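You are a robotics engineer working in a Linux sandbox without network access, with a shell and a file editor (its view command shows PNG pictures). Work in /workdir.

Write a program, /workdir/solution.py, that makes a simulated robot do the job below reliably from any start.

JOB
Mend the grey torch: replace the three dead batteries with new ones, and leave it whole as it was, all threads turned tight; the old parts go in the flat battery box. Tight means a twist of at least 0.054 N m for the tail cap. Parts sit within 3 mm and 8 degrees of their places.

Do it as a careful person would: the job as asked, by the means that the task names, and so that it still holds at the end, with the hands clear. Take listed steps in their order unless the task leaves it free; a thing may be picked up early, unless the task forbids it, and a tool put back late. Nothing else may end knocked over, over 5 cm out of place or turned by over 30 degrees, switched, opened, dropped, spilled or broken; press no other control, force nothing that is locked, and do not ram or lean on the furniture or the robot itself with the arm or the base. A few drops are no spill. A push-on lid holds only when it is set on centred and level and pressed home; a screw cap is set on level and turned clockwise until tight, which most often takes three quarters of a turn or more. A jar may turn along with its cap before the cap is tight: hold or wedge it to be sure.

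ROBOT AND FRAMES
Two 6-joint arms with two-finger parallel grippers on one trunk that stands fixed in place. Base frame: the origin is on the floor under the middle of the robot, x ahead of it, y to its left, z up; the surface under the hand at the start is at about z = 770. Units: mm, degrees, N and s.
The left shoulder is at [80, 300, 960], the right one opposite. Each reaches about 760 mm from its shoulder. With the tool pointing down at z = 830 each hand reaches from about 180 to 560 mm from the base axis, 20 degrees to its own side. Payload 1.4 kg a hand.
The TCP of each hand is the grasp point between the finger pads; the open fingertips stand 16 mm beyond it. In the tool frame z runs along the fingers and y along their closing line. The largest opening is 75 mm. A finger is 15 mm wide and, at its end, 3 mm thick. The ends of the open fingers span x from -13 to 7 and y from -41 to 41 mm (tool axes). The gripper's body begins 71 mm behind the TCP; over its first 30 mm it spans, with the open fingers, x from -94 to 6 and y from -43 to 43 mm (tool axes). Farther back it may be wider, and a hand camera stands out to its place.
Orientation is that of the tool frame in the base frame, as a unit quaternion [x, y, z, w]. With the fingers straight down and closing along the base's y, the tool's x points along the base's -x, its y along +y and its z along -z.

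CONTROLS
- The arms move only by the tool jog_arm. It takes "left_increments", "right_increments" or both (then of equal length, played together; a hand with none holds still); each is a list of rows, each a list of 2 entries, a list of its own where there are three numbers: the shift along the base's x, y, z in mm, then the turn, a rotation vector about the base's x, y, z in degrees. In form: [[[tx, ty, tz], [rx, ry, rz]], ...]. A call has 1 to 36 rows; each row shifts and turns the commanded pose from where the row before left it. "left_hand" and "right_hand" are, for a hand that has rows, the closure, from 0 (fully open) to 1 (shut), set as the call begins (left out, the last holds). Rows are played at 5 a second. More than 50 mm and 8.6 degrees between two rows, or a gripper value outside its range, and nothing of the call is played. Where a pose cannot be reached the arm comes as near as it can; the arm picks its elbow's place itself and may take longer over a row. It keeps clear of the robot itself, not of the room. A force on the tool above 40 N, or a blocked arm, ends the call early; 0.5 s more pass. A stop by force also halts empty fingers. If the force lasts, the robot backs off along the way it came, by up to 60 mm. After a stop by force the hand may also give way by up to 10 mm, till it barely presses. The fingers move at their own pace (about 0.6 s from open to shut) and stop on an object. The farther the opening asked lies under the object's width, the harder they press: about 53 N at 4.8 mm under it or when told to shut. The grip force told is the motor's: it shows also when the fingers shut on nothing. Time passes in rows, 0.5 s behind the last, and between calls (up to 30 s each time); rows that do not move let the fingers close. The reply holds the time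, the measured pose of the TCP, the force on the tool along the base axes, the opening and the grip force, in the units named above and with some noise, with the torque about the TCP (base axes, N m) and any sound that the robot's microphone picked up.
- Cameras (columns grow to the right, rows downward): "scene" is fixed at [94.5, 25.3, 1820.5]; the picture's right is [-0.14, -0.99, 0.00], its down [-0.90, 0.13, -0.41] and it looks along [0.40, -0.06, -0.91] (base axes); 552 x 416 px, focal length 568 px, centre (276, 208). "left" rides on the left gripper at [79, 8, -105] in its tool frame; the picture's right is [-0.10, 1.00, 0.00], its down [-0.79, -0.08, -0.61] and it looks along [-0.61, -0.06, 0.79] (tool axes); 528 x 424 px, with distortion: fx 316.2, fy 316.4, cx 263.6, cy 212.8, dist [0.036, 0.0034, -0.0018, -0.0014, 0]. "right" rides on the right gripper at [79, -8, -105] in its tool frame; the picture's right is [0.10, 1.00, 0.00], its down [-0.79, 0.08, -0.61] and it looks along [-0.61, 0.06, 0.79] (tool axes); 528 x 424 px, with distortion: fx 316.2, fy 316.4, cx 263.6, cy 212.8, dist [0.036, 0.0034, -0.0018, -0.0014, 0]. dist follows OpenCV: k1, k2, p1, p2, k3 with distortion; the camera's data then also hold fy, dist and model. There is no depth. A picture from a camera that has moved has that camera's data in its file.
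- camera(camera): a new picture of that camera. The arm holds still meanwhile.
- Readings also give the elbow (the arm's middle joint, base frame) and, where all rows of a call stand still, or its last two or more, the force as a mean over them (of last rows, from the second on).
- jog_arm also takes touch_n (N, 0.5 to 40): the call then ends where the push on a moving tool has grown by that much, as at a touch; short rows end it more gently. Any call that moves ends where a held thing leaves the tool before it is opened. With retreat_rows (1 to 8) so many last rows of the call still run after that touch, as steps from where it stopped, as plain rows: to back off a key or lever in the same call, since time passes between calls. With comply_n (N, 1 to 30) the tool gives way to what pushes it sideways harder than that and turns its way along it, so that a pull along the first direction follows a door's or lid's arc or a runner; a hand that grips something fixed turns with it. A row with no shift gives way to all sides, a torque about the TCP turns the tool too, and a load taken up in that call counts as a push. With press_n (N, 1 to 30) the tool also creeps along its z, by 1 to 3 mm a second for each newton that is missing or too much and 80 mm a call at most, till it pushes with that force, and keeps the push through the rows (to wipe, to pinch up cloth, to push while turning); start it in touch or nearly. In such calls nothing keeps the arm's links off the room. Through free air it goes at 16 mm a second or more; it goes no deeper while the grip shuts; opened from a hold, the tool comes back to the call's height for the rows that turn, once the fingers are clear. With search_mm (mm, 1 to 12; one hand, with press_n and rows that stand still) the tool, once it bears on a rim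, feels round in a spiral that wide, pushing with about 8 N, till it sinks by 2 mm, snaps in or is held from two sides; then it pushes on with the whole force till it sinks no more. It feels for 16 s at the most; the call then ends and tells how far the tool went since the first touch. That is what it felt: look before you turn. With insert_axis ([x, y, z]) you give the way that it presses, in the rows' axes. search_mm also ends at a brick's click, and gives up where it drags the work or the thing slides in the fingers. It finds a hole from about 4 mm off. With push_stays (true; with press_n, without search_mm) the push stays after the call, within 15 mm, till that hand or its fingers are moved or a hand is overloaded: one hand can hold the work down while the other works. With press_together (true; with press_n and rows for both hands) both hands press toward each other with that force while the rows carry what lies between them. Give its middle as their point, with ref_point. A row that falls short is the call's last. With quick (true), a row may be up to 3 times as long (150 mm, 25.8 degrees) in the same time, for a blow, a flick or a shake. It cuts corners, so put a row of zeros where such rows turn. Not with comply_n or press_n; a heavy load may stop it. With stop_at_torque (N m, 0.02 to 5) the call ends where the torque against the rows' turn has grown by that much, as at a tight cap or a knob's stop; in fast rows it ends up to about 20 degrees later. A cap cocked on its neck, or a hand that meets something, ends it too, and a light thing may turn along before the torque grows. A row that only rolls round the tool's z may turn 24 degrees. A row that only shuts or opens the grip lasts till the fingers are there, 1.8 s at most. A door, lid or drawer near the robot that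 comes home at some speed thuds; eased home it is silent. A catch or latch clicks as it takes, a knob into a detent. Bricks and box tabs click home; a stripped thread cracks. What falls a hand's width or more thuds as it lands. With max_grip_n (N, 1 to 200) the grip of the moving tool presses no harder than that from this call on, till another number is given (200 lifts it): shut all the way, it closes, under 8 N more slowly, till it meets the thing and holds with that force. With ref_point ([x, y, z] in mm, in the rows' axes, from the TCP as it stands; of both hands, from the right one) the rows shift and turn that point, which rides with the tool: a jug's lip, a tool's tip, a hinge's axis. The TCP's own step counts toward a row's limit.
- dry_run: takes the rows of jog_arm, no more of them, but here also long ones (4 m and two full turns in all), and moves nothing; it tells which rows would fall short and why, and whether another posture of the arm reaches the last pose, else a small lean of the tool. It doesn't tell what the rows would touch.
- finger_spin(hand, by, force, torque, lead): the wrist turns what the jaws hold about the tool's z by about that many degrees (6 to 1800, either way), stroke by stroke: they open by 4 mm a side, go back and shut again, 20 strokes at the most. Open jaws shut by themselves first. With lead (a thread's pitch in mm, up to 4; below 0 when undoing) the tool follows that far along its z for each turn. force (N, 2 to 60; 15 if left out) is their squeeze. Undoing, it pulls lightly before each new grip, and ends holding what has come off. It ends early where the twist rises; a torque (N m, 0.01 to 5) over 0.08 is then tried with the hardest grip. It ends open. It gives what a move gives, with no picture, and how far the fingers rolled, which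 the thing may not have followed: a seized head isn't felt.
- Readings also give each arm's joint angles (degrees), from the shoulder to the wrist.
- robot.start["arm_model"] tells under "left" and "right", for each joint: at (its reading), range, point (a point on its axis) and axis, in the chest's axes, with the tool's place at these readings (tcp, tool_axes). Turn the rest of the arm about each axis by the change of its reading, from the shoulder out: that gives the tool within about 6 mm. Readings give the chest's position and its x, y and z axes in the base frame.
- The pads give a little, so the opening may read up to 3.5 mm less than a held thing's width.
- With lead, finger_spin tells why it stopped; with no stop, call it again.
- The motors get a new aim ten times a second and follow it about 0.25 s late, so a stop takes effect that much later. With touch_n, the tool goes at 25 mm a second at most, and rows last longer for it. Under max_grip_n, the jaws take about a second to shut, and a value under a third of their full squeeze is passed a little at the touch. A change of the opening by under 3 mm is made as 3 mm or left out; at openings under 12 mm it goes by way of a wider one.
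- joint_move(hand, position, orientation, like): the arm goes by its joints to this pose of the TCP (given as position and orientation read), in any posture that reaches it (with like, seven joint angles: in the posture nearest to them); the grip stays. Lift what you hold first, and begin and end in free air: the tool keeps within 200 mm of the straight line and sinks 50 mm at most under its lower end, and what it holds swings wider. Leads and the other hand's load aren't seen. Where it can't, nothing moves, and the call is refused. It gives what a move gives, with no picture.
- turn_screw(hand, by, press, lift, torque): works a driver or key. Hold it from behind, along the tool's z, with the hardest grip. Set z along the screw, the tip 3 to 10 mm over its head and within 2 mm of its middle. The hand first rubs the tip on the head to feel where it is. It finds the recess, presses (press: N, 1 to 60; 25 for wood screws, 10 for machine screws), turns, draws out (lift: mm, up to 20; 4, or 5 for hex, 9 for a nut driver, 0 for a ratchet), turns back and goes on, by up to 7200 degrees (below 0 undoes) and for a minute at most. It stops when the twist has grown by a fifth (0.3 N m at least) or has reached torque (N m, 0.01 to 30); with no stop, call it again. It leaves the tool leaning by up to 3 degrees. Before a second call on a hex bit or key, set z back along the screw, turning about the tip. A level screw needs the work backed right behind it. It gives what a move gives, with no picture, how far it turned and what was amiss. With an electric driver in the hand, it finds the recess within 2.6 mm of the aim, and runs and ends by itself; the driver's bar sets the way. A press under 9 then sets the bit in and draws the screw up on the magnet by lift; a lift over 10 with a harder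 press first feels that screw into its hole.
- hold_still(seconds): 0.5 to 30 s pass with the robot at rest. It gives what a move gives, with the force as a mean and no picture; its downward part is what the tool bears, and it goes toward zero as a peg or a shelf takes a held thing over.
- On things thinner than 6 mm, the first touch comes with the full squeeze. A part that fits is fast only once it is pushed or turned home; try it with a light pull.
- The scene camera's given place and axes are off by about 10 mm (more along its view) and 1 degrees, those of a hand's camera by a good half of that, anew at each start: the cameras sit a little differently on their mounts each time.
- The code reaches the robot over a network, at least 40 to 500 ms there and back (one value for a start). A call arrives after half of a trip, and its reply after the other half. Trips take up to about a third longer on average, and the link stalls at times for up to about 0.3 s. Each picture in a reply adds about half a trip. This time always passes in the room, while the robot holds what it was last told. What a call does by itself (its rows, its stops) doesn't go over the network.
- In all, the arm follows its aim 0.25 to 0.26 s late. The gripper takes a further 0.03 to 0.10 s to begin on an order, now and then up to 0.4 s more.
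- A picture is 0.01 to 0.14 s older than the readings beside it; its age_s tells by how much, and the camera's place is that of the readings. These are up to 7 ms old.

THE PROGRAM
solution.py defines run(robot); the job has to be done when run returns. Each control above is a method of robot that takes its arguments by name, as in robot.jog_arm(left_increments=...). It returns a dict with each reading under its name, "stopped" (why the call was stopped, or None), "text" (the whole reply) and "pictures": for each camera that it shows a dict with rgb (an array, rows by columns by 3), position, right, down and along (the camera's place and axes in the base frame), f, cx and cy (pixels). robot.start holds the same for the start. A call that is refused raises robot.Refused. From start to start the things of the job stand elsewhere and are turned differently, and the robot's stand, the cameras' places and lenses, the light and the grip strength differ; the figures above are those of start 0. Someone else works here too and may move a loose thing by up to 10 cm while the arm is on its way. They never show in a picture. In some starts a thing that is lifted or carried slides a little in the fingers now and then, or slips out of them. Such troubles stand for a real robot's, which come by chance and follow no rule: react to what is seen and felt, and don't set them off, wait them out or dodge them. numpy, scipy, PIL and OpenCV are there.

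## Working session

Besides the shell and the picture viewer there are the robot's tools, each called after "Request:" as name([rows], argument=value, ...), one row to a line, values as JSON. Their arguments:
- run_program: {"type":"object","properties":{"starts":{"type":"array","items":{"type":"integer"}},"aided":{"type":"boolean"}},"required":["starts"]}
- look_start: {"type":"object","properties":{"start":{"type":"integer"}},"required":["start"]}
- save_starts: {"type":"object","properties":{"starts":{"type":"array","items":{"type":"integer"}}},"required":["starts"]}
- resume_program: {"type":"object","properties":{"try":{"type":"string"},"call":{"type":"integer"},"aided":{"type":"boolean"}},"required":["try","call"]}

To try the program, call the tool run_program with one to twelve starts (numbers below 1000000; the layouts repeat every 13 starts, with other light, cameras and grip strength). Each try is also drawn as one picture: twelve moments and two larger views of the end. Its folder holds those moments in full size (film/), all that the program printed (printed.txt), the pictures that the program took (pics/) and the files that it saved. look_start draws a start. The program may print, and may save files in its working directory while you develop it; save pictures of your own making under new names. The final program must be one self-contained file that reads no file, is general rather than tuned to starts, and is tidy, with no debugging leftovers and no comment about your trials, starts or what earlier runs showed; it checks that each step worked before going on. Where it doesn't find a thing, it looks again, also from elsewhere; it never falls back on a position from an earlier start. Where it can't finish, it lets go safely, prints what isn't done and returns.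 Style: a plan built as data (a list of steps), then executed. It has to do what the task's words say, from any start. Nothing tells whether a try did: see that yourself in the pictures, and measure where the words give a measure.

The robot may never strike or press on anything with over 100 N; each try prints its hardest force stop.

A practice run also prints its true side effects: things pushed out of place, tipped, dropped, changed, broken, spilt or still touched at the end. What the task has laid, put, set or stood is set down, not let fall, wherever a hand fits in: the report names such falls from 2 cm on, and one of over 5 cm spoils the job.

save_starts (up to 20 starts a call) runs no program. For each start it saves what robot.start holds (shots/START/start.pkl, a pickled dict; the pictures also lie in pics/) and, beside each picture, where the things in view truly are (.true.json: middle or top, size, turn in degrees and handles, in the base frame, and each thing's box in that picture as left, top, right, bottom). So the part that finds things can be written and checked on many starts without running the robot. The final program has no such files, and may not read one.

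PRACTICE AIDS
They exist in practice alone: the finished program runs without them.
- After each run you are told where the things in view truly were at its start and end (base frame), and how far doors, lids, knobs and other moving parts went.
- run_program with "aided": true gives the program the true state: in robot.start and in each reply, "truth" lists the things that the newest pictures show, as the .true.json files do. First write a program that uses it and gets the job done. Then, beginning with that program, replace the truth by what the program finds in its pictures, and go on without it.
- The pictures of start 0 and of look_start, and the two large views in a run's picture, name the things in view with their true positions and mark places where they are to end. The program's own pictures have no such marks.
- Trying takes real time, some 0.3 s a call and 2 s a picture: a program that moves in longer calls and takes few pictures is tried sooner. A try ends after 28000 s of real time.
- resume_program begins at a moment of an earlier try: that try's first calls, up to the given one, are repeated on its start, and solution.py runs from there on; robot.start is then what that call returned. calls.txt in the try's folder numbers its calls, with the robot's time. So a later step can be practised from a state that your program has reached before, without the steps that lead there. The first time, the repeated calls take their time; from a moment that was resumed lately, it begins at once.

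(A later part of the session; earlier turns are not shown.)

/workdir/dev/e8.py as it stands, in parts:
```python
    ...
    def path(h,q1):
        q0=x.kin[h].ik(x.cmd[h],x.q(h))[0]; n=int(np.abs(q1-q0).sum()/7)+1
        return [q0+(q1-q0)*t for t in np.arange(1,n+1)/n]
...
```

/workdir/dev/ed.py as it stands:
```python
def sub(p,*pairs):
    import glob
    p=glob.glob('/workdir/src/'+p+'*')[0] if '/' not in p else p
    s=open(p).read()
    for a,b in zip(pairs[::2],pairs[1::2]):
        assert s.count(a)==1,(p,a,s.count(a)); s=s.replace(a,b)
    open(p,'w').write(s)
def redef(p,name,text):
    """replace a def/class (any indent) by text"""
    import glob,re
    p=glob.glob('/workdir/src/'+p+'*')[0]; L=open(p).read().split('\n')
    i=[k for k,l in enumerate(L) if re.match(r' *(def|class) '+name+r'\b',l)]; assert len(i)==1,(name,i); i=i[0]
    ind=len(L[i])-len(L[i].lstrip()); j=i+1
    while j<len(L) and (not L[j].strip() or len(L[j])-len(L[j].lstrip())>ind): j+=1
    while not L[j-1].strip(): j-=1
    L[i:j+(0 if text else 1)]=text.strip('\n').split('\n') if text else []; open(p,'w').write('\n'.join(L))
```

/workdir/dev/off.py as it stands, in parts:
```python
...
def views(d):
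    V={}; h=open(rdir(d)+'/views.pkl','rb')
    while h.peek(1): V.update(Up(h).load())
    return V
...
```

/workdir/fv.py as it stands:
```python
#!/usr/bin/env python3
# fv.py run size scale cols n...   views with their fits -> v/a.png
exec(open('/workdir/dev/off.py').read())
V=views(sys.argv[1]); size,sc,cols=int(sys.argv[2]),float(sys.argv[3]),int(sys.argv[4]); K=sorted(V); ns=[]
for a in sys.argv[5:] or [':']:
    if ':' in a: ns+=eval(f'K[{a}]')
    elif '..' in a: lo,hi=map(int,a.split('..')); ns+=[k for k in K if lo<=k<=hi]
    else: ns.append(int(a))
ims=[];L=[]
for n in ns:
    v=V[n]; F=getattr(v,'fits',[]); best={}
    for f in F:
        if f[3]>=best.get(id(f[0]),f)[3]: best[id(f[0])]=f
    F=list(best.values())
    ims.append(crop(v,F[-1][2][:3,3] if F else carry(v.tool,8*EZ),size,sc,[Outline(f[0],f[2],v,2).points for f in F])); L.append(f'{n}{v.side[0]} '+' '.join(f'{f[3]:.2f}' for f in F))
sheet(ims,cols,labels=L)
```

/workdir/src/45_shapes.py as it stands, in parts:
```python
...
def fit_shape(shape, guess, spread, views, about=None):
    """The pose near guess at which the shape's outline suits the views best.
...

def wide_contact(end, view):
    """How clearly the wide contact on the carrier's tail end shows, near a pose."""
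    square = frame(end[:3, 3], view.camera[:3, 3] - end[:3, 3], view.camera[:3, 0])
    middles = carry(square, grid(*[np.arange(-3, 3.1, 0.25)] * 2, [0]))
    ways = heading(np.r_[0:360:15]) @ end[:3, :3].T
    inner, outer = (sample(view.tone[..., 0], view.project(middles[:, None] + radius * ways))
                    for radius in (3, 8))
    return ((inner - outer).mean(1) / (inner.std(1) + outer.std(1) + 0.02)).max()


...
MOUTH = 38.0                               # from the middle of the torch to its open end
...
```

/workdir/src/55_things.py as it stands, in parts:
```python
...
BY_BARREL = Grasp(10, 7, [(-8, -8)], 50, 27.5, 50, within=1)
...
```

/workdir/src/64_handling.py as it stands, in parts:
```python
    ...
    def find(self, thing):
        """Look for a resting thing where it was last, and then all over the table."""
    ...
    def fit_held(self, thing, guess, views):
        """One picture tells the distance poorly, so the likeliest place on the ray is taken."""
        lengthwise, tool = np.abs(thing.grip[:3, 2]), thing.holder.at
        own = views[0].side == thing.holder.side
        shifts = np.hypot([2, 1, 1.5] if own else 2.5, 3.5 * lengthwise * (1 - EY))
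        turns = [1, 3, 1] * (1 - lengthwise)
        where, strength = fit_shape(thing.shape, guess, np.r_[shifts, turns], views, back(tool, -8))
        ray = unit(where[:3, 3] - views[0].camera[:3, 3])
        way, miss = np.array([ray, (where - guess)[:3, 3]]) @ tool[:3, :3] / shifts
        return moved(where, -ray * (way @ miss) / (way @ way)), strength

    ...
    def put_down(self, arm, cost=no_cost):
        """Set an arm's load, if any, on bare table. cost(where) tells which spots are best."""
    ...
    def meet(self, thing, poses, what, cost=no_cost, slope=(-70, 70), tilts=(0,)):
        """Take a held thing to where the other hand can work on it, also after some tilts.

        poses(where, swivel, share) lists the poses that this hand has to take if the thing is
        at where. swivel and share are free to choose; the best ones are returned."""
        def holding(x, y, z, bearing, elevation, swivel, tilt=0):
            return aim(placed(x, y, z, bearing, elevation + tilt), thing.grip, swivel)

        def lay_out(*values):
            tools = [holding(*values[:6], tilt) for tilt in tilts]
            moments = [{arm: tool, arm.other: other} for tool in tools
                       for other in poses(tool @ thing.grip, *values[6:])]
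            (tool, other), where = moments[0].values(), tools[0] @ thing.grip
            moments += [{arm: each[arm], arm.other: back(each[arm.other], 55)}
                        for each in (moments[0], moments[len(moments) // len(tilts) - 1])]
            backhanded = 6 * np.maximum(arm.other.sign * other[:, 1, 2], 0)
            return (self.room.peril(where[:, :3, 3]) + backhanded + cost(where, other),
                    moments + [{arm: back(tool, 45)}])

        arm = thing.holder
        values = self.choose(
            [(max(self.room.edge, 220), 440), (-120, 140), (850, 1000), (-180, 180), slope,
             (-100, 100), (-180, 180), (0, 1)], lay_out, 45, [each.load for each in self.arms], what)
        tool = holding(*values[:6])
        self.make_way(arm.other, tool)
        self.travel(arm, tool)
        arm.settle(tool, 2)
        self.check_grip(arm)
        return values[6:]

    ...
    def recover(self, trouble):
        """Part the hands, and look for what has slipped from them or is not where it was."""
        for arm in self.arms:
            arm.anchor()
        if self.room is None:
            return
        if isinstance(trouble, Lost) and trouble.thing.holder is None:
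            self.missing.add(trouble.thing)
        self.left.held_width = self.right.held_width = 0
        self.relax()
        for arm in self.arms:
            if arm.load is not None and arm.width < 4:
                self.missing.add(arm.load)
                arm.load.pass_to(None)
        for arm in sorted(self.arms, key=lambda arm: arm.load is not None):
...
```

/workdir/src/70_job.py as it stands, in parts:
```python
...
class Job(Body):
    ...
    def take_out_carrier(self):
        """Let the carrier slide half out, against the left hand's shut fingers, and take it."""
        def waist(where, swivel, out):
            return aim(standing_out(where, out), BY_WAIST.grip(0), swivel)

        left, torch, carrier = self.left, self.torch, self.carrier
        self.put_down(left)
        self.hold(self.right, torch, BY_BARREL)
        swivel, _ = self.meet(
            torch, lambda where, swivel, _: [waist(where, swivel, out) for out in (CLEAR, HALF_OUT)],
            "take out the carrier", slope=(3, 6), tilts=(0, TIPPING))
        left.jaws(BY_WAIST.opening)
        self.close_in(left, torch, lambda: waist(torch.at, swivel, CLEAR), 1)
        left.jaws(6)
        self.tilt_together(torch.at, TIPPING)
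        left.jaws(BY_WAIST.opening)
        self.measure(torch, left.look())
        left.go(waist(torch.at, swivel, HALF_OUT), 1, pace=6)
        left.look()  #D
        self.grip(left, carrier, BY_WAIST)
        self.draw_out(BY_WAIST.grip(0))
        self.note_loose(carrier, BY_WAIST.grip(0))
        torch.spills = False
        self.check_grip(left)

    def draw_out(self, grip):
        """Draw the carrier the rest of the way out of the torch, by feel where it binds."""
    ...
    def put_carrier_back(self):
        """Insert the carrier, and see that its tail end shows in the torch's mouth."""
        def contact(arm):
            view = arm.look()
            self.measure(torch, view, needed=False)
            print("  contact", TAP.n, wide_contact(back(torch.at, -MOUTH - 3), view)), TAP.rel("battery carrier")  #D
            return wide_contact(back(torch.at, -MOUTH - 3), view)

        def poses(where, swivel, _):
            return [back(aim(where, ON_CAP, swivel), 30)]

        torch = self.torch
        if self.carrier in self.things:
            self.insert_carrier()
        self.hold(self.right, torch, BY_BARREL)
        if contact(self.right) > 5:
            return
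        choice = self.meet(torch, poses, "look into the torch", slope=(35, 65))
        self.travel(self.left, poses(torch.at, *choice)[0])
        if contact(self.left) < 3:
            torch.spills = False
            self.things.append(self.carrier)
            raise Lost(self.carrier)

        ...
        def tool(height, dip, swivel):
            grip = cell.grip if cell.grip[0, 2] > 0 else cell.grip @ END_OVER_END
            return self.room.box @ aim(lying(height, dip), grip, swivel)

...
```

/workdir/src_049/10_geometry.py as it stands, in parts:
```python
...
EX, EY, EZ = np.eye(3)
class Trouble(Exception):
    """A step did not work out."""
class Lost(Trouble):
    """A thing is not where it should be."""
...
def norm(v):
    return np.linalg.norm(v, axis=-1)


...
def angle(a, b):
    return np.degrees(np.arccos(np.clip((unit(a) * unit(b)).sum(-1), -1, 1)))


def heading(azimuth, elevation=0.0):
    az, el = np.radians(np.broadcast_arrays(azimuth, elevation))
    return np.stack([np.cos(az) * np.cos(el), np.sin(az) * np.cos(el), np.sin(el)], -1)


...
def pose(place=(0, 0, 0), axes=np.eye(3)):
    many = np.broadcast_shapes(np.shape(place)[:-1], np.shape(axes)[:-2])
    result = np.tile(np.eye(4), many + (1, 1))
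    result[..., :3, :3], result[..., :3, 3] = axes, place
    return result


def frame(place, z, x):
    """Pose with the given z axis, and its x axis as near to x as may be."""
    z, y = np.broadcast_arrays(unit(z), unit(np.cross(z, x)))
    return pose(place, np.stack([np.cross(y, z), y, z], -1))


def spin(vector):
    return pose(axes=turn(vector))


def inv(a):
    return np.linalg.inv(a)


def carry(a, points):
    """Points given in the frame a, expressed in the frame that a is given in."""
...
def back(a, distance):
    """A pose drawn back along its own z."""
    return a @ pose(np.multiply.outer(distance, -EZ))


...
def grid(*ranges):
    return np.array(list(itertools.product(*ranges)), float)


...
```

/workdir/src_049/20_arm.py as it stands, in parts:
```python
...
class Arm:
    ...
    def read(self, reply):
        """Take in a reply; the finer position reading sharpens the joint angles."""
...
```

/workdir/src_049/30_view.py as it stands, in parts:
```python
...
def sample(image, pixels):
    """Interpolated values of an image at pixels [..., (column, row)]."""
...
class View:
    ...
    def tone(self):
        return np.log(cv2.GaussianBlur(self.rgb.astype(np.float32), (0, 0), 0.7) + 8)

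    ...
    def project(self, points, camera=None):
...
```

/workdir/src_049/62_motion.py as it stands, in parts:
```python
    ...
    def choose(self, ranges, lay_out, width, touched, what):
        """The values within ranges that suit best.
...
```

```bash
cd /workdir; cat > dev/t85.py <<'E'
exec(open('/workdir/dev/off.py').read())
for run in sorted(glob.glob('/workdir/runs/049_start*')):
    run=run.split('/')[-1]; V=views(run); line=run[-2:]+':'
    for n in sorted(V):
        v=V[n]
        for f in getattr(v,'fits',[])[:2]:
            sh=f[0]
            if not hasattr(sh,'low') or sh.low>-50: continue
            hands={('own' if norm(h[0][:3,3]-v.tool[:3,3])<1 else 'other'):h for h in v.hands}
            R=hands['own' if v.side=='right' else 'other']; w=inv(R[0])@f[2]
            if norm(w[:3,3])>30 or R[1]>31: continue
            p=carry(w,10*EZ)
            line+=f' {n}{v.side[0]} {np.degrees(np.arcsin(-w[2,2])):.0f}'+(f'({p[0]:.0f},{p[2]:.0f})' if v.side=='right' else '')
    sys.__stdout__.write(line+'\n')
E
python3 dev/t85.py; grep -n "def balls" -B2 -A22 src/20_arm.py; grep -n "BALLS\|FOREARMS_APART =" -A3 src/20_arm.py | head -30
```

```text
52: 125r -11(-2,8) 128l -10 131l -10 143l -10 154l -10 165l -9 177l -10 205r -10(-2,6) 208l -10 211l -11 214l -11 234l -11 242r -10(-1,7) 1051r -5(-2,6) 1053l -6 1057l -6 1060l -7 1061r -5(-2,6) 1092r -4(-0,5) 1100r -3(-2,7) 1102l -6 1122r -3(-1,5) 1125l -4 1129l -4 1131l -4 1132r -3(-1,5) 1180r -4(-0,6) 1183l -5 1186l -4 1200l -3 1215l -3 1229l -3 1249r -3(-2,7) 1252l -3 1255l -3 1258l -3
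146-        return q
147-
148:    def balls(self, q, width, load):
149-        """Balls that fill the arm and hand, and those of the fingers with their load."""
150-        tool, pivots, axes = self.skeleton(q)
151-        forearm = np.insert(np.linspace(pivots[..., 2, :], pivots[..., 3, :], 6, axis=-2), 3, 42, -1)
152-        motor = np.insert(pivots[..., 4:5, :] + 25 * self.sign * axes[..., 4:5, :], 3, 38, -1)
153-        tips = finger_balls(width)
154-        if load is not None:
155-            tips = np.vstack([tips, place_balls(load.grip, load.shape.balls)])
156-        return (np.concatenate([forearm, motor, place_balls(tool, HAND_BALLS)], -2),
157-                place_balls(tool, tips))
158-
159-    # -- readings and motion
160-
161-    def read(self, reply):
162-        """Take in a reply; the finer position reading sharpens the joint angles."""
163-        q = np.array(reply[self.side + "_joint angles"])[JOINTS]
164-        tool, jacobian = self.jacobian(q)
165-        shift, miss = jacobian[:3], carry(self.base, reply[self.side + "_position"]) - tool[:3, 3]
166-        q = q + shift.T @ np.linalg.solve(shift @ shift.T + 4 * np.eye(3), miss)
167-        self.lash = np.clip(self.lash + (q - self.q) / np.maximum(BACKLASH, 0.1), -1, 1)
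168-        self.q = q
169-        self.width = reply[self.side + "_grip_width"]
170-        self.force = np.array(reply[self.side + "_wrist_force"])
15:HAND_BALLS = np.vstack([grid([-76, -44, -12], [-26, 26], [-89], [23]),
16-                        grid([-88, 0], [-38, 0, 38], [-77], [10]),
17-                        [[-44, 0, -125, 38], [-44, 0, -166, 45], [86, 0, -114, 38],
18-                         [35, 0, -115, 22]]])
19:FINGER_BALLS = np.array([[2, 1.5, 12.5, 3.5], [-5, 1.5, 12.5, 3.5], [2, 2.5, 3, 4], [-12, 2.5, 3, 4],
20-                         [1, 3.5, -8, 5], [-21, 3, -8, 5], [-1, 5, -21, 7], [-31, 4, -21, 7],
21-                         [-3, 9, -39, 11], [-43, 7, -39, 10], [-6, 12, -58, 14], [-58, 9, -58, 12]])
22-
--
25:    finger = FINGER_BALLS + [0, width / 2, 0, 0]
26-    return np.vstack([finger, finger * [1, -1, 1, 1]])
27-
28-
--
156:        return (np.concatenate([forearm, motor, place_balls(tool, HAND_BALLS)], -2),
157-                place_balls(tool, tips))
158-
159-    # -- readings and motionTraceback (most recent call last):
  File "/workdir/dev/t85.py", line 10, in <module>
    R=hands['own' if v.side=='right' else 'other']; w=inv(R[0])@f[2]
      ~~~~~^^^^^^^^^^^^^^^^^^^^^^^^^^^^^^^^^^^^^^^
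KeyError: 'own'
```

```bash
cd /workdir; sed -i "s/            R=hands\[/            if len(hands)<2: continue\n            R=hands[/" dev/t85.py; python3 dev/t85.py | sed 's/ [0-9.]*l -*[0-9]*//g'; ./fv.py 049_start60 260 1.4 4 835..945 2>/dev/null; python3 - <<'E'
exec(open('/workdir/dev/off.py').read())
V=views('049_start60'); sys.__stdout__.write(str([(k,V[k].side[0]) for k in V if 825<k<900 and V[k].side=='right']))
E
```

```text
52: 125r -11(-2,8) 205r -10(-2,6) 242r -10(-1,7) 1051r -5(-2,6) 1061r -5(-2,6) 1092r -4(-0,5) 1100r -3(-2,7) 1122r -3(-1,5) 1132r -3(-1,5) 1180r -4(-0,6) 1249r -3(-2,7)
53: 121r -8(-2,7) 207r -7(-1,9) 334r -6(-1,9) 967r -6(-1,7) 996r -6(-1,7) 1042r -2(0,7) 1111r -2(-1,6)
54: 124r -7(-1,6) 202r -5(-2,10) 237r -6(-1,9)
55: 122r -8(-3,8) 204r -8(-2,9) 240r -9(-3,10) 839r -10(-2,7) 851r -9(-1,6) 883r -3(2,2) 902r -6(1,2) 913r -6(0,2)
57: 138r -7(-1,7) 217r -6(-2,9) 269r -6(-2,5)
60: 122r -6(-3,9) 203r -9(-4,10) 238r -10(-2,9) 844r -8(-0,6) 853r -8(-0,6) 873r -1(-3,7) 892r 3(1,2) 899r 4(1,3)
61: 123r -9(-1,8) 242r -10(-1,8) 934r -5(-1,4) 991r -6(-1,6) 1057r -5(-2,6)
62: 130r -7(-2,7) 208r -3(-1,7) 246r -3(-1,6) 863r -8(0,7) 874r -8(0,7) 899r -9(-1,8) 906r -9(-2,8) 925r -8(-2,9) 933r -6(1,5) 957r -6(1,4) 965r -6(0,5) 1010r -5(1,7) 1080r -5(-1,8)
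63: 133r -7(-2,7) 209r -10(-2,9) 249r -11(-2,10)
64: 268r -7(-2,8) 1234r -20(-0,9)
[(831, 'r'), (833, 'r'), (835, 'r'), (844, 'r'), (853, 'r'), (858, 'r'), (863, 'r'), (866, 'r'), (870, 'r'), (873, 'r'), (892, 'r'), (899, 'r')]
```

```bash
cd /workdir; cat > dev/t86.py <<'E'
exec(open('/workdir/dev/off.py').read())
def wc(end, view, R):
    square = frame(end[:3, 3], view.camera[:3, 3] - end[:3, 3], view.camera[:3, 0])
    g=grid(*[np.arange(-R, R+.1, 0.25)] * 2, [0]); g=g[norm(g)<=R+.3]
    middles = carry(square, g)
    ways = heading(np.r_[0:360:15]) @ end[:3, :3].T
    inner, outer = (sample(view.tone[..., 0], view.project(middles[:, None] + radius * ways)) for radius in (3, 8))
    s=((inner - outer).mean(1) / (inner.std(1) + outer.std(1) + 0.02)); return s.max(), norm(g[s.argmax()])
res={}
for run in sorted(glob.glob('/workdir/runs/04[79]_start*')):
    run=run.split('/')[-1]; V=views(run)
    for n in sorted(V):
        v=V[n]; F=[f for f in getattr(v,'fits',[]) if getattr(f[0],'low',0)<-50 and f[0].high<40]
        if len(F)!=1: continue
        T={t['name']:np.array(t['centre']) for t in v.truth}
        body=[c for k,c in T.items() if 'torch' in k and 'leaflet' not in k]
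        inside='battery carrier' in T and body and min(norm(T['battery carrier']-b) for b in body)<22
        end=back(F[0][2],-MOUTH-3); a=angle(end[:3,2],v.camera[:3,3]-end[:3,3])
        if a>80: continue
        res.setdefault((v.side,bool(inside)),[]).append(f'{run[-2:]}@{n} a{a:.0f} {wc(end,v,3)[0]:.1f}/{wc(end,v,8)[0]:.1f}({wc(end,v,8)[1]:.0f})')
for k,r in res.items(): sys.__stdout__.write(f'{k} {len(r)}: '+', '.join(r[:60])+'\n')
E
python3 dev/t86.py
```

```text
Traceback (most recent call last):
  File "/workdir/dev/t86.py", line 15, in <module>
    T={t['name']:np.array(t['centre']) for t in v.truth}
                          ~^^^^^^^^^^
KeyError: 'centre'
```

```bash
cd /workdir; sed -i "s/for t in v.truth}/for t in v.truth if 'centre' in t}/" dev/t86.py; python3 dev/t86.py
```

```text
('right', True) 52: 39@209 a69 14.3/14.3(2), 40@205 a65 9.4/9.4(1), 40@979 a67 12.0/12.0(2), 40@990 a67 5.4/5.4(2), 41@200 a69 6.7/6.7(2), 42@206 a68 5.5/5.5(2), 43@204 a64 7.7/7.7(2), 43@212 a65 5.8/5.8(2), 43@972 a64 10.1/10.1(1), 43@981 a64 1.8/1.8(1), 44@200 a64 9.8/9.8(1), 45@205 a64 14.3/14.3(2), 45@868 a64 10.7/10.7(2), 45@877 a64 2.4/2.4(2), 46@206 a70 10.2/10.2(2), 46@973 a70 3.3/3.3(2), 46@983 a69 3.2/3.2(2), 49@205 a70 6.8/6.8(2), 51@239 a69 5.3/5.3(2), 52@1092 a76 3.5/3.5(1), 52@1100 a75 1.7/2.1(8), 52@1122 a75 3.1/3.1(2), 52@1132 a75 1.6/1.6(2), 53@207 a77 1.8/1.8(2), 53@958 a79 4.1/4.1(3), 53@967 a75 3.6/3.6(2), 53@987 a76 5.2/5.2(2), 53@996 a75 2.1/2.4(7), 54@202 a73 5.5/5.5(1), 55@204 a75 4.9/4.9(2), 55@876 a71 1.5/1.5(3), 55@883 a70 2.0/2.0(1), 55@902 a73 2.6/2.6(1), 55@913 a73 1.3/1.7(7), 57@217 a73 5.9/5.9(2), 60@203 a76 4.1/4.1(2), 60@873 a67 17.2/17.2(2), 60@892 a63 7.0/7.0(2), 60@899 a62 7.2/7.2(2), 61@206 a74 3.2/3.2(2), 61@910 a74 7.6/7.6(2), 61@934 a71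 2.9/2.9(2), 61@942 a71 3.9/3.9(2), 62@208 a71 4.7/4.7(2), 62@899 a78 2.4/2.4(0), 62@906 a78 4.1/4.1(1), 62@925 a77 4.1/4.1(1), 62@933 a75 2.7/2.7(0), 62@957 a75 4.1/4.1(2), 62@965 a75 2.1/2.1(2), 63@209 a76 5.5/5.5(2), 64@232 a73 4.5/4.5(2)
('right', False) 113: 39@246 a68 1.9/1.9(1), 39@257 a75 1.7/1.7(2), 39@923 a76 1.7/1.7(2), 39@926 a73 1.7/1.7(1), 39@930 a68 2.0/2.0(2), 39@944 a68 1.2/2.1(5), 39@958 a67 1.3/2.0(5), 39@998 a68 2.4/2.4(3), 39@1009 a68 1.5/1.5(3), 39@1044 a68 2.0/2.2(4), 39@1055 a68 0.3/1.3(8), 39@1089 a68 2.0/2.0(3), 39@1096 a68 0.1/0.9(8), 39@1131 a68 1.7/1.7(2), 39@1140 a68 1.9/1.9(3), 39@1176 a68 2.1/2.1(3), 39@1185 a68 1.9/2.3(4), 40@244 a65 2.4/2.4(2), 40@258 a71 1.5/1.5(4), 40@824 a75 1.6/1.6(2), 40@827 a70 1.6/1.6(2), 40@831 a65 2.4/2.4(1), 40@843 a66 1.2/1.2(1), 40@854 a66 1.2/1.2(1), 40@898 a67 1.5/1.5(2), 40@908 a68 1.5/1.5(2), 41@238 a69 1.5/1.5(1), 41@250 a76 1.5/1.5(1), 41@830 a76 1.5/1.5(1), 41@834 a76 1.4/1.5(5), 41@838 a71 1.5/1.5(1), 41@850 a68 1.9/1.9(2), 41@862 a67 0.8/0.8(3), 42@243 a69 1.5/1.5(2), 42@257 a75 1.6/1.6(1), 42@839 a74 1.5/1.5(4), 42@843 a72 1.6/1.6(1), 42@846 a65 2.8/2.8(2), 42@857 a65 2.7/2.7(0), 42@869 a64 2.7/2.7(1), 43@251 a65 2.5/2.5(1), 43@261 a72 1.7/1.7(2), 43@890 a76 1.6/1.6(1), 43@892 a71 1.6/1.6(0), 43@894 a65 2.9/2.9(0), 43@907 a63 1.4/1.4(2), 43@922 a65 1.6/1.6(2), 44@234 a64 2.8/2.8(1), 44@245 a70 1.6/1.6(2), 44@868 a74 1.7/1.7(2), 44@870 a70 1.7/1.7(1), 44@872 a64 3.3/3.3(1), 44@883 a64 1.6/3.0(5), 44@891 a64 1.0/1.4(6), 44@929 a64 1.3/2.3(5), 44@939 a64 1.2/2.7(5), 44@975 a59 3.6/3.6(2), 44@986 a58 0.6/0.8(8), 45@238 a63 2.4/2.4(1), 45@246 a69 1.6/1.6(2)
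('left', True) 38: 40@982 a39 12.5/12.5(1), 40@984 a45 0.4/0.8(6), 40@989 a44 0.3/0.8(7), 43@975 a35 22.2/22.2(1), 43@979 a41 1.0/2.0(7), 43@980 a41 1.0/2.0(8), 45@871 a36 6.7/6.7(2), 45@874 a42 0.3/0.8(8), 45@876 a43 0.9/1.3(4), 46@976 a37 3.7/3.7(2), 46@978 a42 1.1/1.1(3), 46@982 a42 3.1/3.1(3), 52@1102 a27 6.5/6.5(2), 52@1125 a38 14.1/14.1(1), 52@1129 a44 0.5/2.1(8), 52@1131 a43 0.5/2.1(7), 53@969 a25 7.0/7.0(2), 53@990 a40 18.5/18.5(1), 53@993 a45 1.9/1.9(2), 53@995 a45 1.4/1.4(2), 55@885 a23 3.8/3.8(2), 55@905 a41 13.1/13.1(2), 55@909 a42 3.0/3.0(3), 55@912 a42 1.4/1.4(2), 60@895 a39 6.5/6.5(2), 60@897 a46 0.5/0.8(8), 60@898 a46 0.6/0.8(8), 61@937 a43 16.5/16.5(1), 61@940 a49 3.4/3.4(2), 61@941 a48 3.1/3.1(2), 62@908 a31 6.2/6.2(2), 62@928 a42 23.2/23.2(2), 62@931 a48 0.9/0.9(2), 62@932 a48 0.9/0.9(2), 62@960 a38 19.8/19.8(1), 62@963 a42 0.9/0.9(2), 62@964 a42 0.9/0.9(2), 64@991 a35 0.1/0.9(8)
('left', False) 3: 44@978 a39 0.4/1.7(6), 44@983 a41 0.1/0.6(8), 44@985 a43 0.3/0.5(7)
```

```bash
cd /workdir; awk '/mark 912/,/TROUBLE 991/' runs/049_start64/log.txt | cut -c1-170 | grep -v "choose look\|choose make"; ./fv.py 049_start64 260 1.4 4 942..991
```

```text
== mark 912 t=1372 put in new cell 3 08:39 269 MB
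  choose hand over the carrier [352.46 -42.71 920.67  22.97   8.17  62.63 -68.3    0.01] 6.26
  measure 915 r carrier [ 1.5 -0.8 -0.3 -0.  -0.1  0.6] 0.66 turn 0+-4 err -1
  measure 918 l carrier [ -0.8   1.   -4.2 -16.1  -6.3  -2.6] 0.45 turn -18+-11 err 17
  measure 921 l carrier [ 0.3  0.1 -0.3  2.3  0.7  0.7] 0.58 turn 2+-6 err 14
  measure 923 l carrier [ 0.  -0.3  0.5 -6.6 -3.2 -1.8] 0.31 turn -8+-11 err 21
  grip 927 carrier 20.5
  choose pick up the torch [1.68 0.89] 0.34
  measure 934 r torch [ 0.9 -0.5  0.8 -0.  -0.3  0.1] 0.77
  measure 937 r torch [-0.1  0.7 -1.   0.   0.1 -0.2] 0.75
  measure 939 r torch [ 0.1 -0.1  0.3 -0.  -0.2 -0.3] 0.65
  grip 944 torch 28.3
  measure 946 l carrier [ 0.3 -0.6  1.6  2.6  0.4 -0.6] 0.67 turn 2+-6 err 11
  choose put in the carrier [ 353.03 -105.3   889.66  -30.42   45.8     4.19  -53.59    0.74] 2.05
  measure 950 r torch [ 0.8 -0.9  1.3  0.1  1.   0.3] 0.61
  measure 952 l torch [-0.2  0.2  0.8 -0.6 -1.9 -0.4] 0.92
  measure 957 l torch [ 0.1 -0.3  0.9 -0.2 -0.2  0. ] 0.82
  measure 959 l carrier [ 1.5  0.2 -0.5  2.6 -3.8  8.9] 0.96 turn 10+-7 err 1
  measure 959 l torch [-0.   0.  -0.   0.   0.1  0. ] 0.83
  measure 959 r carrier [-1.1  0.2 -1.7  0.4 -0.2 -0.2] 0.56 turn 0+-5 err 1
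  measure 959 r torch [-0.   0.  -1.6  0.5  1.7  0.3] 0.63
  both [-2.1  3.7 14.4] [-2.5  5.  15. ] [-2.3  3.2 14.2] [-2.3  4.8 14.4]
  down 966 [ 7.4 -0.2  2.1]
  feel 968 0 4 [ 8.7  0.7 -3.8 -0.2 17.9 -0.4] 9.0 4.0
  feel 971 3 5 [ 16.5  -0.4 -11.6  -0.1  17.5  -0.8] 11.0 6.0
  feel 973 4 6 [ 20.3  -1.5 -17.1  -0.1  17.3  -0.8] 13.0 7.0
  ran 975 3 7 [ 20.2  -1.5 -18.9]
  sunk 977 [ 17.7  -2.6 -17.5]
    T rel battery carrier [-0.7  3.2 53.7]
  measure 981 r torch [ 1.9 -0.3 -0.4  3.6  6.7  0.2] 0.55
  contact 981 0.76833105
    T rel battery carrier [-0.8 -0.  16.4]
  measure 989 r torch [-0.1 -0.6 -0.5 -0.7  0.2 -0.2] 0.34
  measure 991 l torch [-0.3 -0.8 -6.2  7.7  1.7 -1.5] 0.32
  contact 991 0.09485333
    T rel battery carrier [-1.4  0.4 13.6]
put the carrier back: the carrier is not where it should be
  TROUBLE 991 ['carry_out', 'put_carrier_back']
```

View /workdir/v/a.png

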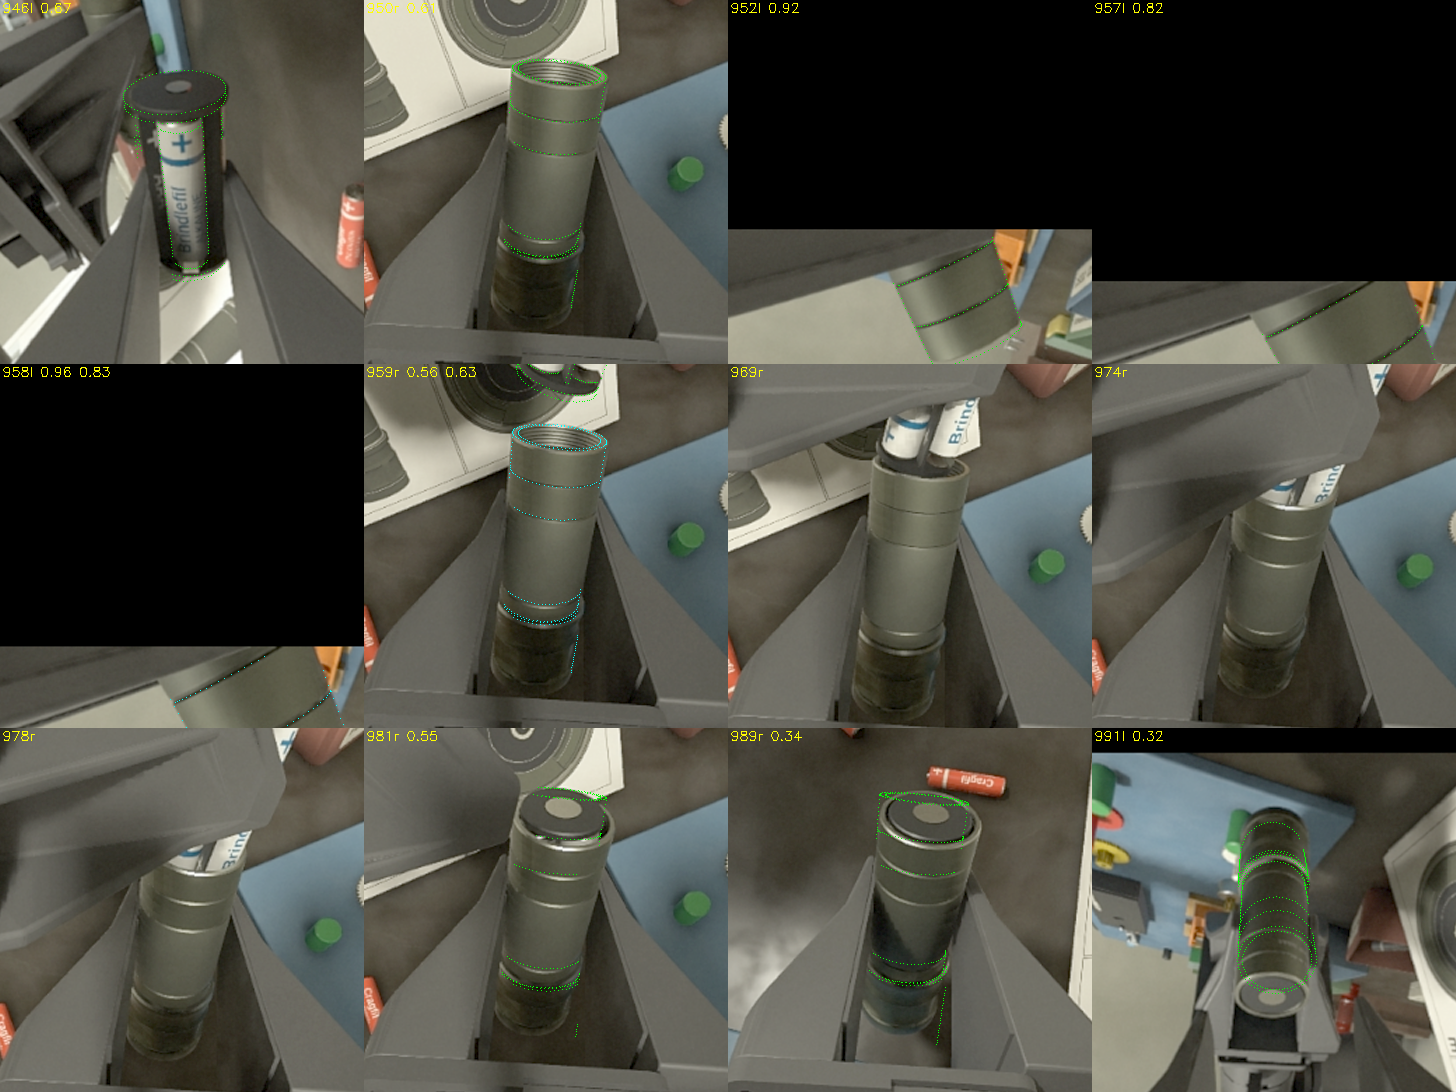

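```bash
cd /workdir; cat > dev/t87.py <<'E'
exec(open('/workdir/dev/off.py').read())
for run in ['049_start64','049_start60','049_start52','049_start55','049_start53','049_start62']:
    V=views(run); line=run[-2:]+':'
    for n in sorted(V):
        v=V[n]
        if v.side!='right' or (run[-2:]=='64' and n>1000): continue
        for f in getattr(v,'fits',[])[:2]:
            sh=f[0]
            if not hasattr(sh,'low') or sh.low>-50: continue
            g=inv(v.tool)@f[1]
            if norm(g[:3,3])>22 or (200<n<260): continue
            about=back(v.tool,-8); line+=f'\n  {n}'
            for p in 0,12,-12,24:
                w,s=fit_shape(sh,about@spin(p*EY)@inv(about)@f[1],[4,1,1.5,0,3,1],[v],about)
                w=inv(v.tool)@w; c=carry(w,10*EZ); line+=f' | {np.degrees(np.arcsin(-w[2,2])):4.0f} ({c[0]:.0f},{c[2]:.0f}) {s:.2f}'
    sys.__stdout__.write(line+'\n')
E
time python3 dev/t87.py
```

```text
64:
  136 |   -7 (2,5) 0.74 |   -6 (3,4) 0.64 |  -18 (0,7) 0.46 |   14 (-0,5) 0.35
  149 |   -8 (-2,5) 0.68 |   -5 (-2,8) 0.58 |  -17 (-4,8) 0.49 |    6 (-6,7) 0.29
  268 |   -5 (-2,7) 0.59 |    3 (-1,5) 0.36 |   -9 (-2,9) 0.53 |   17 (-8,5) 0.17
  939 |   -8 (-1,6) 0.65 |   -8 (-1,6) 0.54 |   -9 (-1,6) 0.56 |   12 (-7,5) 0.26
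  950 |   -9 (-1,9) 0.62 |   -5 (1,6) 0.49 |  -22 (2,5) 0.47 |   14 (1,5) 0.22
  959 |   -9 (-1,8) 0.62 |   -8 (-0,8) 0.50 |  -22 (2,7) 0.53 |    6 (-3,5) 0.25
  981 |  -16 (2,7) 0.54 |    6 (1,5) 0.65 |  -17 (2,6) 0.57 |   10 (1,3) 0.55
  989 |  -15 (-1,12) 0.33 |    5 (-2,9) 0.70 |  -27 (-1,10) 0.20 |    9 (0,5) 0.84
60:
  110 |   -8 (0,7) 0.82 |   -3 (1,5) 0.69 |  -20 (1,7) 0.48 |   13 (-2,7) 0.35
  122 |   -6 (-3,9) 0.65 |   -6 (-3,9) 0.57 |  -12 (-3,10) 0.52 |   15 (-3,9) 0.23
  835 |   -9 (-2,6) 0.58 |   -5 (-1,5) 0.49 |   -9 (-2,6) 0.50 |   13 (-10,4) 0.23
  844 |   -8 (-0,6) 0.70 |   -5 (-0,5) 0.60 |  -21 (0,6) 0.41 |   13 (-8,5) 0.23
  853 |   -8 (-0,6) 0.72 |   -6 (-0,5) 0.63 |  -21 (2,5) 0.43 |   14 (-7,5) 0.21
  873 |   -0 (-2,6) 0.59 |    3 (-1,4) 0.70 |  -19 (-0,7) 0.48 |    6 (-1,8) 0.40
  892 |    3 (-0,3) 0.76 |    4 (-0,3) 0.71 |  -17 (1,5) 0.39 |   26 (1,6) 0.26
  899 |    4 (0,3) 0.78 |    4 (0,3) 0.65 |    2 (1,1) 0.65 |   26 (2,4) 0.26
52:
  113 |   -8 (1,5) 0.73 |   -6 (2,4) 0.58 |  -10 (-1,7) 0.60 |   15 (-10,7) 0.27
  125 |  -12 (-1,8) 0.62 |   -8 (-2,7) 0.48 |  -11 (-1,7) 0.59 |   15 (-2,6) 0.18
  1035 |   -8 (-0,7) 0.61 |   -7 (-0,7) 0.52 |  -13 (0,8) 0.42 |    6 (-4,5) 0.31
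  1051 |   -5 (-1,7) 0.67 |   -5 (-1,7) 0.59 |  -17 (1,7) 0.49 |   14 (-2,6) 0.28
  1061 |   -5 (-1,7) 0.69 |   -5 (-1,7) 0.53 |  -14 (-1,7) 0.52 |   14 (-2,6) 0.25
  1092 |   -3 (0,5) 0.57 |   -3 (1,5) 0.50 |  -13 (-3,7) 0.50 |   18 (-7,4) 0.27
  1100 |   -3 (-2,7) 0.64 |   -3 (-2,7) 0.53 |  -22 (-7,6) 0.49 |   19 (-8,3) 0.17
  1122 |   -3 (-1,5) 0.61 |   -3 (-1,5) 0.49 |  -20 (-7,6) 0.50 |   19 (-9,4) 0.17
  1132 |   -3 (-1,5) 0.67 |   -3 (-1,5) 0.55 |  -17 (-6,5) 0.49 |   17 (-1,6) 0.21
  1180 |   -4 (-0,6) 0.61 |    0 (1,4) 0.41 |   -4 (-0,6) 0.49 |   18 (-2,5) 0.15
  1249 |   -3 (-2,8) 0.49 |   -2 (-2,8) 0.43 |  -11 (-3,7) 0.45 |   17 (-4,7) 0.23
55:
  109 |   -8 (-0,8) 0.78 |   -2 (1,5) 0.64 |   -8 (-1,9) 0.54 |    6 (-5,6) 0.38
  122 |   -8 (-3,8) 0.57 |   -7 (-3,8) 0.46 |  -13 (-2,7) 0.48 |   10 (-4,5) 0.24
  831 |   -9 (0,7) 0.59 |   -9 (0,7) 0.49 |   -9 (0,7) 0.51 |   17 (-7,4) 0.28
  839 |  -10 (-2,7) 0.51 |   -6 (-0,5) 0.38 |  -23 (1,6) 0.31 |   12 (-0,3) 0.21
  851 |   -9 (-1,6) 0.59 |   -6 (-0,5) 0.49 |  -23 (1,5) 0.41 |   12 (-0,3) 0.24
  876 |   -4 (2,3) 0.51 |   -3 (2,3) 0.51 |  -22 (4,4) 0.38 |   15 (-7,3) 0.23
  883 |   -3 (2,2) 0.62 |    5 (-5,4) 0.33 |  -11 (-2,4) 0.57 |   16 (-8,3) 0.28
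  902 |   -6 (1,2) 0.59 |    3 (-5,5) 0.31 |  -10 (-2,4) 0.56 |   17 (-8,3) 0.26
  913 |   -6 (1,2) 0.62 |   -3 (2,2) 0.54 |  -24 (-6,3) 0.52 |   17 (-8,3) 0.28
  964 |   -8 (1,4) 0.64 |   -8 (1,5) 0.49 |  -16 (-3,6) 0.49 |   14 (-1,3) 0.21
  1031 |   -8 (-1,4) 0.58 |   -7 (-1,4) 0.49 |  -12 (0,3) 0.48 |   10 (-3,1) 0.16
53:
  108 |   -8 (1,8) 0.85 |   -7 (2,7) 0.73 |   -9 (0,9) 0.58 |    6 (-1,4) 0.41
  121 |   -8 (-1,8) 0.58 |   -7 (-2,9) 0.48 |  -10 (-1,10) 0.58 |   11 (-3,5) 0.22
  334 |   -6 (-1,9) 0.66 |   -3 (-0,6) 0.55 |  -19 (-6,6) 0.41 |   18 (-7,5) 0.26
  912 |   -9 (-2,4) 0.61 |   -6 (-2,4) 0.51 |   -9 (-2,4) 0.52 |   15 (-10,3) 0.22
  921 |  -10 (-0,9) 0.56 |   -4 (0,7) 0.49 |  -21 (1,8) 0.33 |    4 (-5,7) 0.23
  932 |   -9 (0,8) 0.52 |   -5 (0,7) 0.47 |  -24 (1,8) 0.34 |    5 (-5,8) 0.22
  958 |   -9 (-0,8) 0.64 |   -5 (-0,8) 0.56 |  -21 (2,7) 0.40 |   15 (0,6) 0.23
  967 |   -6 (-0,7) 0.65 |   -5 (0,7) 0.59 |  -24 (-7,12) 0.44 |    6 (-4,7) 0.25
  987 |   -6 (-0,8) 0.68 |    6 (-4,7) 0.38 |  -22 (-4,4) 0.48 |   18 (-7,4) 0.30
  996 |   -6 (-0,8) 0.70 |   -5 (0,7) 0.60 |  -22 (-3,4) 0.50 |   16 (0,7) 0.29
  1042 |   -1 (1,7) 0.66 |    3 (2,4) 0.53 |  -15 (5,6) 0.24 |   13 (-5,7) 0.20
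  1111 |   -2 (-0,7) 0.55 |   -0 (-0,8) 0.43 |   -8 (-0,6) 0.43 |   15 (-3,3) 0.17
62:
  114 |   -8 (-1,7) 0.83 |   -7 (0,7) 0.60 |  -15 (1,8) 0.50 |    6 (4,7) 0.38
  130 |   -7 (-2,7) 0.61 |   -7 (-1,7) 0.50 |  -12 (-2,8) 0.46 |   16 (-1,5) 0.21
  825 |   -9 (-1,5) 0.55 |   -6 (-1,4) 0.47 |  -24 (-5,4) 0.39 |   15 (-10,4) 0.23
  854 |   -8 (0,7) 0.58 |   -8 (0,7) 0.49 |  -23 (-4,7) 0.38 |   17 (-7,5) 0.22
  863 |   -8 (0,8) 0.64 |   -5 (0,7) 0.54 |  -21 (1,9) 0.39 |   15 (-1,8) 0.23
  874 |   -8 (0,7) 0.70 |   -7 (0,7) 0.54 |  -19 (2,8) 0.46 |   16 (1,7) 0.24
  899 |   -9 (-1,9) 0.53 |   -4 (1,6) 0.50 |  -21 (-6,11) 0.50 |   16 (-7,5) 0.19
  906 |   -8 (-2,9) 0.55 |   -5 (1,6) 0.51 |  -24 (-8,13) 0.55 |    4 (-5,6) 0.31
  925 |   -8 (-2,9) 0.55 |   -3 (2,5) 0.47 |  -18 (-4,9) 0.54 |   16 (-7,6) 0.17
  933 |   -6 (1,5) 0.55 |   -3 (2,5) 0.54 |  -18 (-5,10) 0.47 |   17 (-7,4) 0.17
  957 |   -6 (1,5) 0.66 |    4 (-4,6) 0.29 |  -22 (-5,6) 0.48 |   15 (-7,3) 0.17
  965 |   -6 (1,5) 0.68 |    5 (4,7) 0.37 |  -20 (-4,6) 0.51 |   14 (-1,7) 0.28
  1010 |   -5 (1,7) 0.66 |   -5 (1,7) 0.54 |  -11 (-1,7) 0.34 |   16 (-1,6) 0.20
  1080 |   -5 (-1,8) 0.59 |   -5 (-1,8) 0.47 |  -13 (-2,8) 0.50 |   17 (0,5) 0.22
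real	0m15.595s
user	0m29.824s
sys	0m0.550s
```

```bash
cd /workdir; cat > /tmp/p.py <<'E'
import sys; sys.path.insert(0,'/workdir/dev')
from ed import *
sub('64','''        where, strength = fit_shape(thing.shape, guess, np.r_[shifts, turns], views, back(tool, -8))
''','''        pivot, sags = back(tool, -8), (0, 10, 20) if own and thing.grasp is BY_BARREL else (0,)
        where, strength = max((fit_shape(thing.shape, pivot @ spin(sag * EY) @ inv(pivot) @ guess,
                                         np.r_[shifts, turns], views, pivot) for sag in sags),
                              key=lambda fit: fit[1])
''','''        values = self.choose(
            [(max(self.room.edge, 220), 440), (-120, 140), (850, 1000), (-180, 180), slope,
             (-100, 100), (-180, 180), (0, 1)], lay_out, 45, [each.load for each in self.arms], what)
''','''        ranges = [(max(self.room.edge, 220), 440), (-120, 140), (850, 1000), (-180, 180), slope,
                  (-100, 100), (-180, 180), (0, 1)]
        try:
            values = self.choose(ranges, lay_out, 45, [each.load for each in self.arms], what)
        except OutOfReach:
            if thing.grasp is thing.usual:     # it has shifted in the fingers, and is taken afresh
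                self.put_down(arm)
            raise
''','''        if isinstance(trouble, Lost) and trouble.thing.holder is None:''','''        if isinstance(trouble, Lost) and trouble.thing in self.things and not trouble.thing.holder:''')
sub('70','''            torch.spills = False
            self.things.append(self.carrier)
            raise Lost(self.carrier)
''','''            self.find(self.carrier)
            self.things.append(self.carrier)
            torch.spills = False
            raise Trouble("the carrier has fallen beside the torch")
''','''        def contact(arm):''','''        def contact(arm, reach):''','''wide_contact(back(torch.at, -MOUTH - 3), view)), TAP''','''wide_contact(back(torch.at, -MOUTH - 3), view, reach)), TAP''',
'''return wide_contact(back(torch.at, -MOUTH - 3), view)''','''return wide_contact(back(torch.at, -MOUTH - 3), view, reach)''',
'contact(self.right) > 5','contact(self.right, 3) > 5','contact(self.left) < 3','contact(self.left, 9) < 3')
sub('45','''def wide_contact(end, view):
    """How clearly the wide contact on the carrier's tail end shows, near a pose."""''','''def wide_contact(end, view, reach):
    """How clearly the wide contact on the carrier's tail end shows, within reach of a pose."""''','np.arange(-3, 3.1, 0.25)','np.arange(-reach, reach + 0.1, 0.25)')
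E
python3 /tmp/p.py; awk '/mark 1133/,/mark 1273/' runs/049_start53/log.txt | cut -c1-260 | grep -v "choose look\|choose make"
```

```text
== mark 1133 t=2080 find the flat battery box 09:11 314 MB
  choose pick up the dead cell [0.01 0.  ] 1.63
  measure 1137 r dead cell [-0.9 -1.  -0.1  0.   0.  -0.2] 0.26
  measure 1141 r dead cell [-0.2  2.1 -0.  -0.   0.  -0.4] 0.21
box dead cell 1: the dead cell is not where it should be
  TROUBLE 1141 ['carry_out', 'box_cell', 'hold', 'pick', 'close_in', 'measure']
  spot dead cell [0.64, 0.64, 0.52, 0.52] [(array([385., 119., 772.]), 0.93), (array([385., 119., 772.]), 0.93), (array([331., 181., 772.]), 0.82), (array([330., 181., 772.]), 0.82)]
  choose pick up the dead cell [-0.04  0.  ] 1.9
  measure 1158 r dead cell [ 1.8 -1.4 -0.2 -0.   0.4  0.6] 0.73
  measure 1162 r dead cell [-1.3  1.5 -0.4 -0.   0.3  0.3] 0.76
  measure 1165 r dead cell [ 0.1 -0.2 -0.3 -0.   0.4  0. ] 0.51
  grip 1169 dead cell 9.2
  measure 1171 r dead cell [ 0.  0.  0. -0. -0.  0.] 0.0
  choose reach into the box [-25.24   0.06 -10.8 ] 0.91
  measure 1173 r dead cell [ 0.  0.  0. -0.  0. -0.] 0.0
  box 1173 [-2.7  3.5 -0.7  0.1 -0.1  0. ] 0.49567688664760695
  measure 1179 r dead cell [ 0.  0.  0.  0. -0.  0.] 0.0
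  box 1179 [ 1.9 -2.  -0.8  0.   0.1  0.2] 0.5222425667387277
    T dead battery [540.0, -169.0, 779.0] yaw -143.0 tilt 23 [772.0, 786.0] 
    T dead battery [335.0, 184.0, 775.0] yaw -133.0 tilt 13 [769.0, 781.0] 
    T dead battery [387.0, 48.0, 775.0] yaw 1.0 tilt 12 [769.0, 781.0] 
    T flat battery box [555.0, -197.0, 773.0] yaw -68.0 tilt None  
    T flat battery box [555.0, -197.0, 791.0] yaw -68.0 tilt 0 [770.0, 812.0] 
== mark 1194 t=2204 box dead cell 1 09:21 375 MB
  choose pick up the dead cell [-0.05  0.5 ] 1.13
  measure 1197 r dead cell [ 0.4  0.5 -0.3 -0.   0.3  0.9] 0.86
  measure 1200 r dead cell [-1.   0.3 -0.3 -0.   0.3 -0.2] 0.78
  measure 1204 r dead cell [-1.   0.2 -0.4 -0.   0.4  0.7] 0.69
  unsettled 1214 [ 1.19  1.51  1.01  0.25 -0.46  0.54]
  grip 1215 dead cell 9.2
  measure 1217 r dead cell [ 0.  0.  0.  0. -0.  0.] 0.0
  choose reach into the box [-22.68   4.73  13.99] 2.37
  measure 1219 r dead cell [ 0.  0.  0.  0. -0.  0.] 0.0
  box 1219 [-1.7 -1.6  0.4  0.2  0.2  1.2] 0.6310608126898791
  measure 1222 r dead cell [ 0.  0.  0. -0. -0.  0.] 0.0
  box 1222 [-0.1 -0.4  0.4  0.2  0.1 -0.2] 0.6706159327396165
    T dead battery [539.0, -168.0, 779.0] yaw -145.0 tilt 45 [772.0, 786.0] 
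    T dead battery [335.0, 184.0, 775.0] yaw -133.0 tilt 13 [769.0, 781.0] 
    T dead battery [590.0, -203.0, 779.0] yaw 111.0 tilt 67 [772.0, 786.0] 
    T flat battery box [556.0, -198.0, 773.0] yaw -68.0 tilt None  
    T flat battery box [556.0, -198.0, 791.0] yaw -68.0 tilt 0 [770.0, 812.0] 
== mark 1238 t=2273 box dead cell 2 09:27 375 MB
  choose pick up the dead cell [0.02 0.28] 1.3
  measure 1241 r dead cell [-0.9  0.5 -0.5 -0.4  0.4 -0.7] 0.94
  measure 1245 r dead cell [ 0.2  0.3 -0.2 -0.4  0.4 -0.1] 0.94
  measure 1247 r dead cell [-0.4  0.1 -0.5 -0.4  0.3  0.5] 0.87
  grip 1254 dead cell 9.2
  measure 1256 r dead cell [ 1.2  0.6  0.5 -0.2  0.2  0.1] 0.88
  choose reach into the box [-17.36  -6.11  12.33] 2.84
  measure 1258 r dead cell [-0.   0.4 -0.   0.  -0.1  0. ] 0.72
  box 1258 [-0.5  1.4 -0.4 -0.  -0.1  0.3] 0.4707725314160026
  measure 1264 r dead cell [-0.1 -0.1 -0.1 -0.3  0.5 -0.1] 0.81
  box 1264 [ 0.7 -1.1  1.7  0.1 -0.  -0.2] 0.49188374653654315
    T dead battery [539.0, -168.0, 779.0] yaw -145.0 tilt 45 [772.0, 786.0] 
    T dead battery [566.0, -236.0, 779.0] yaw -158.0 tilt 112 [772.0, 786.0] 
    T dead battery [590.0, -203.0, 779.0] yaw 111.0 tilt 67 [772.0, 786.0] 
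    T flat battery box [556.0, -198.0, 773.0] yaw -68.0 tilt None  
    T flat battery box [556.0, -198.0, 791.0] yaw -68.0 tilt 0 [770.0, 812.0] 
== mark 1273 t=2332 box dead cell 3 09:33 375 MB
```

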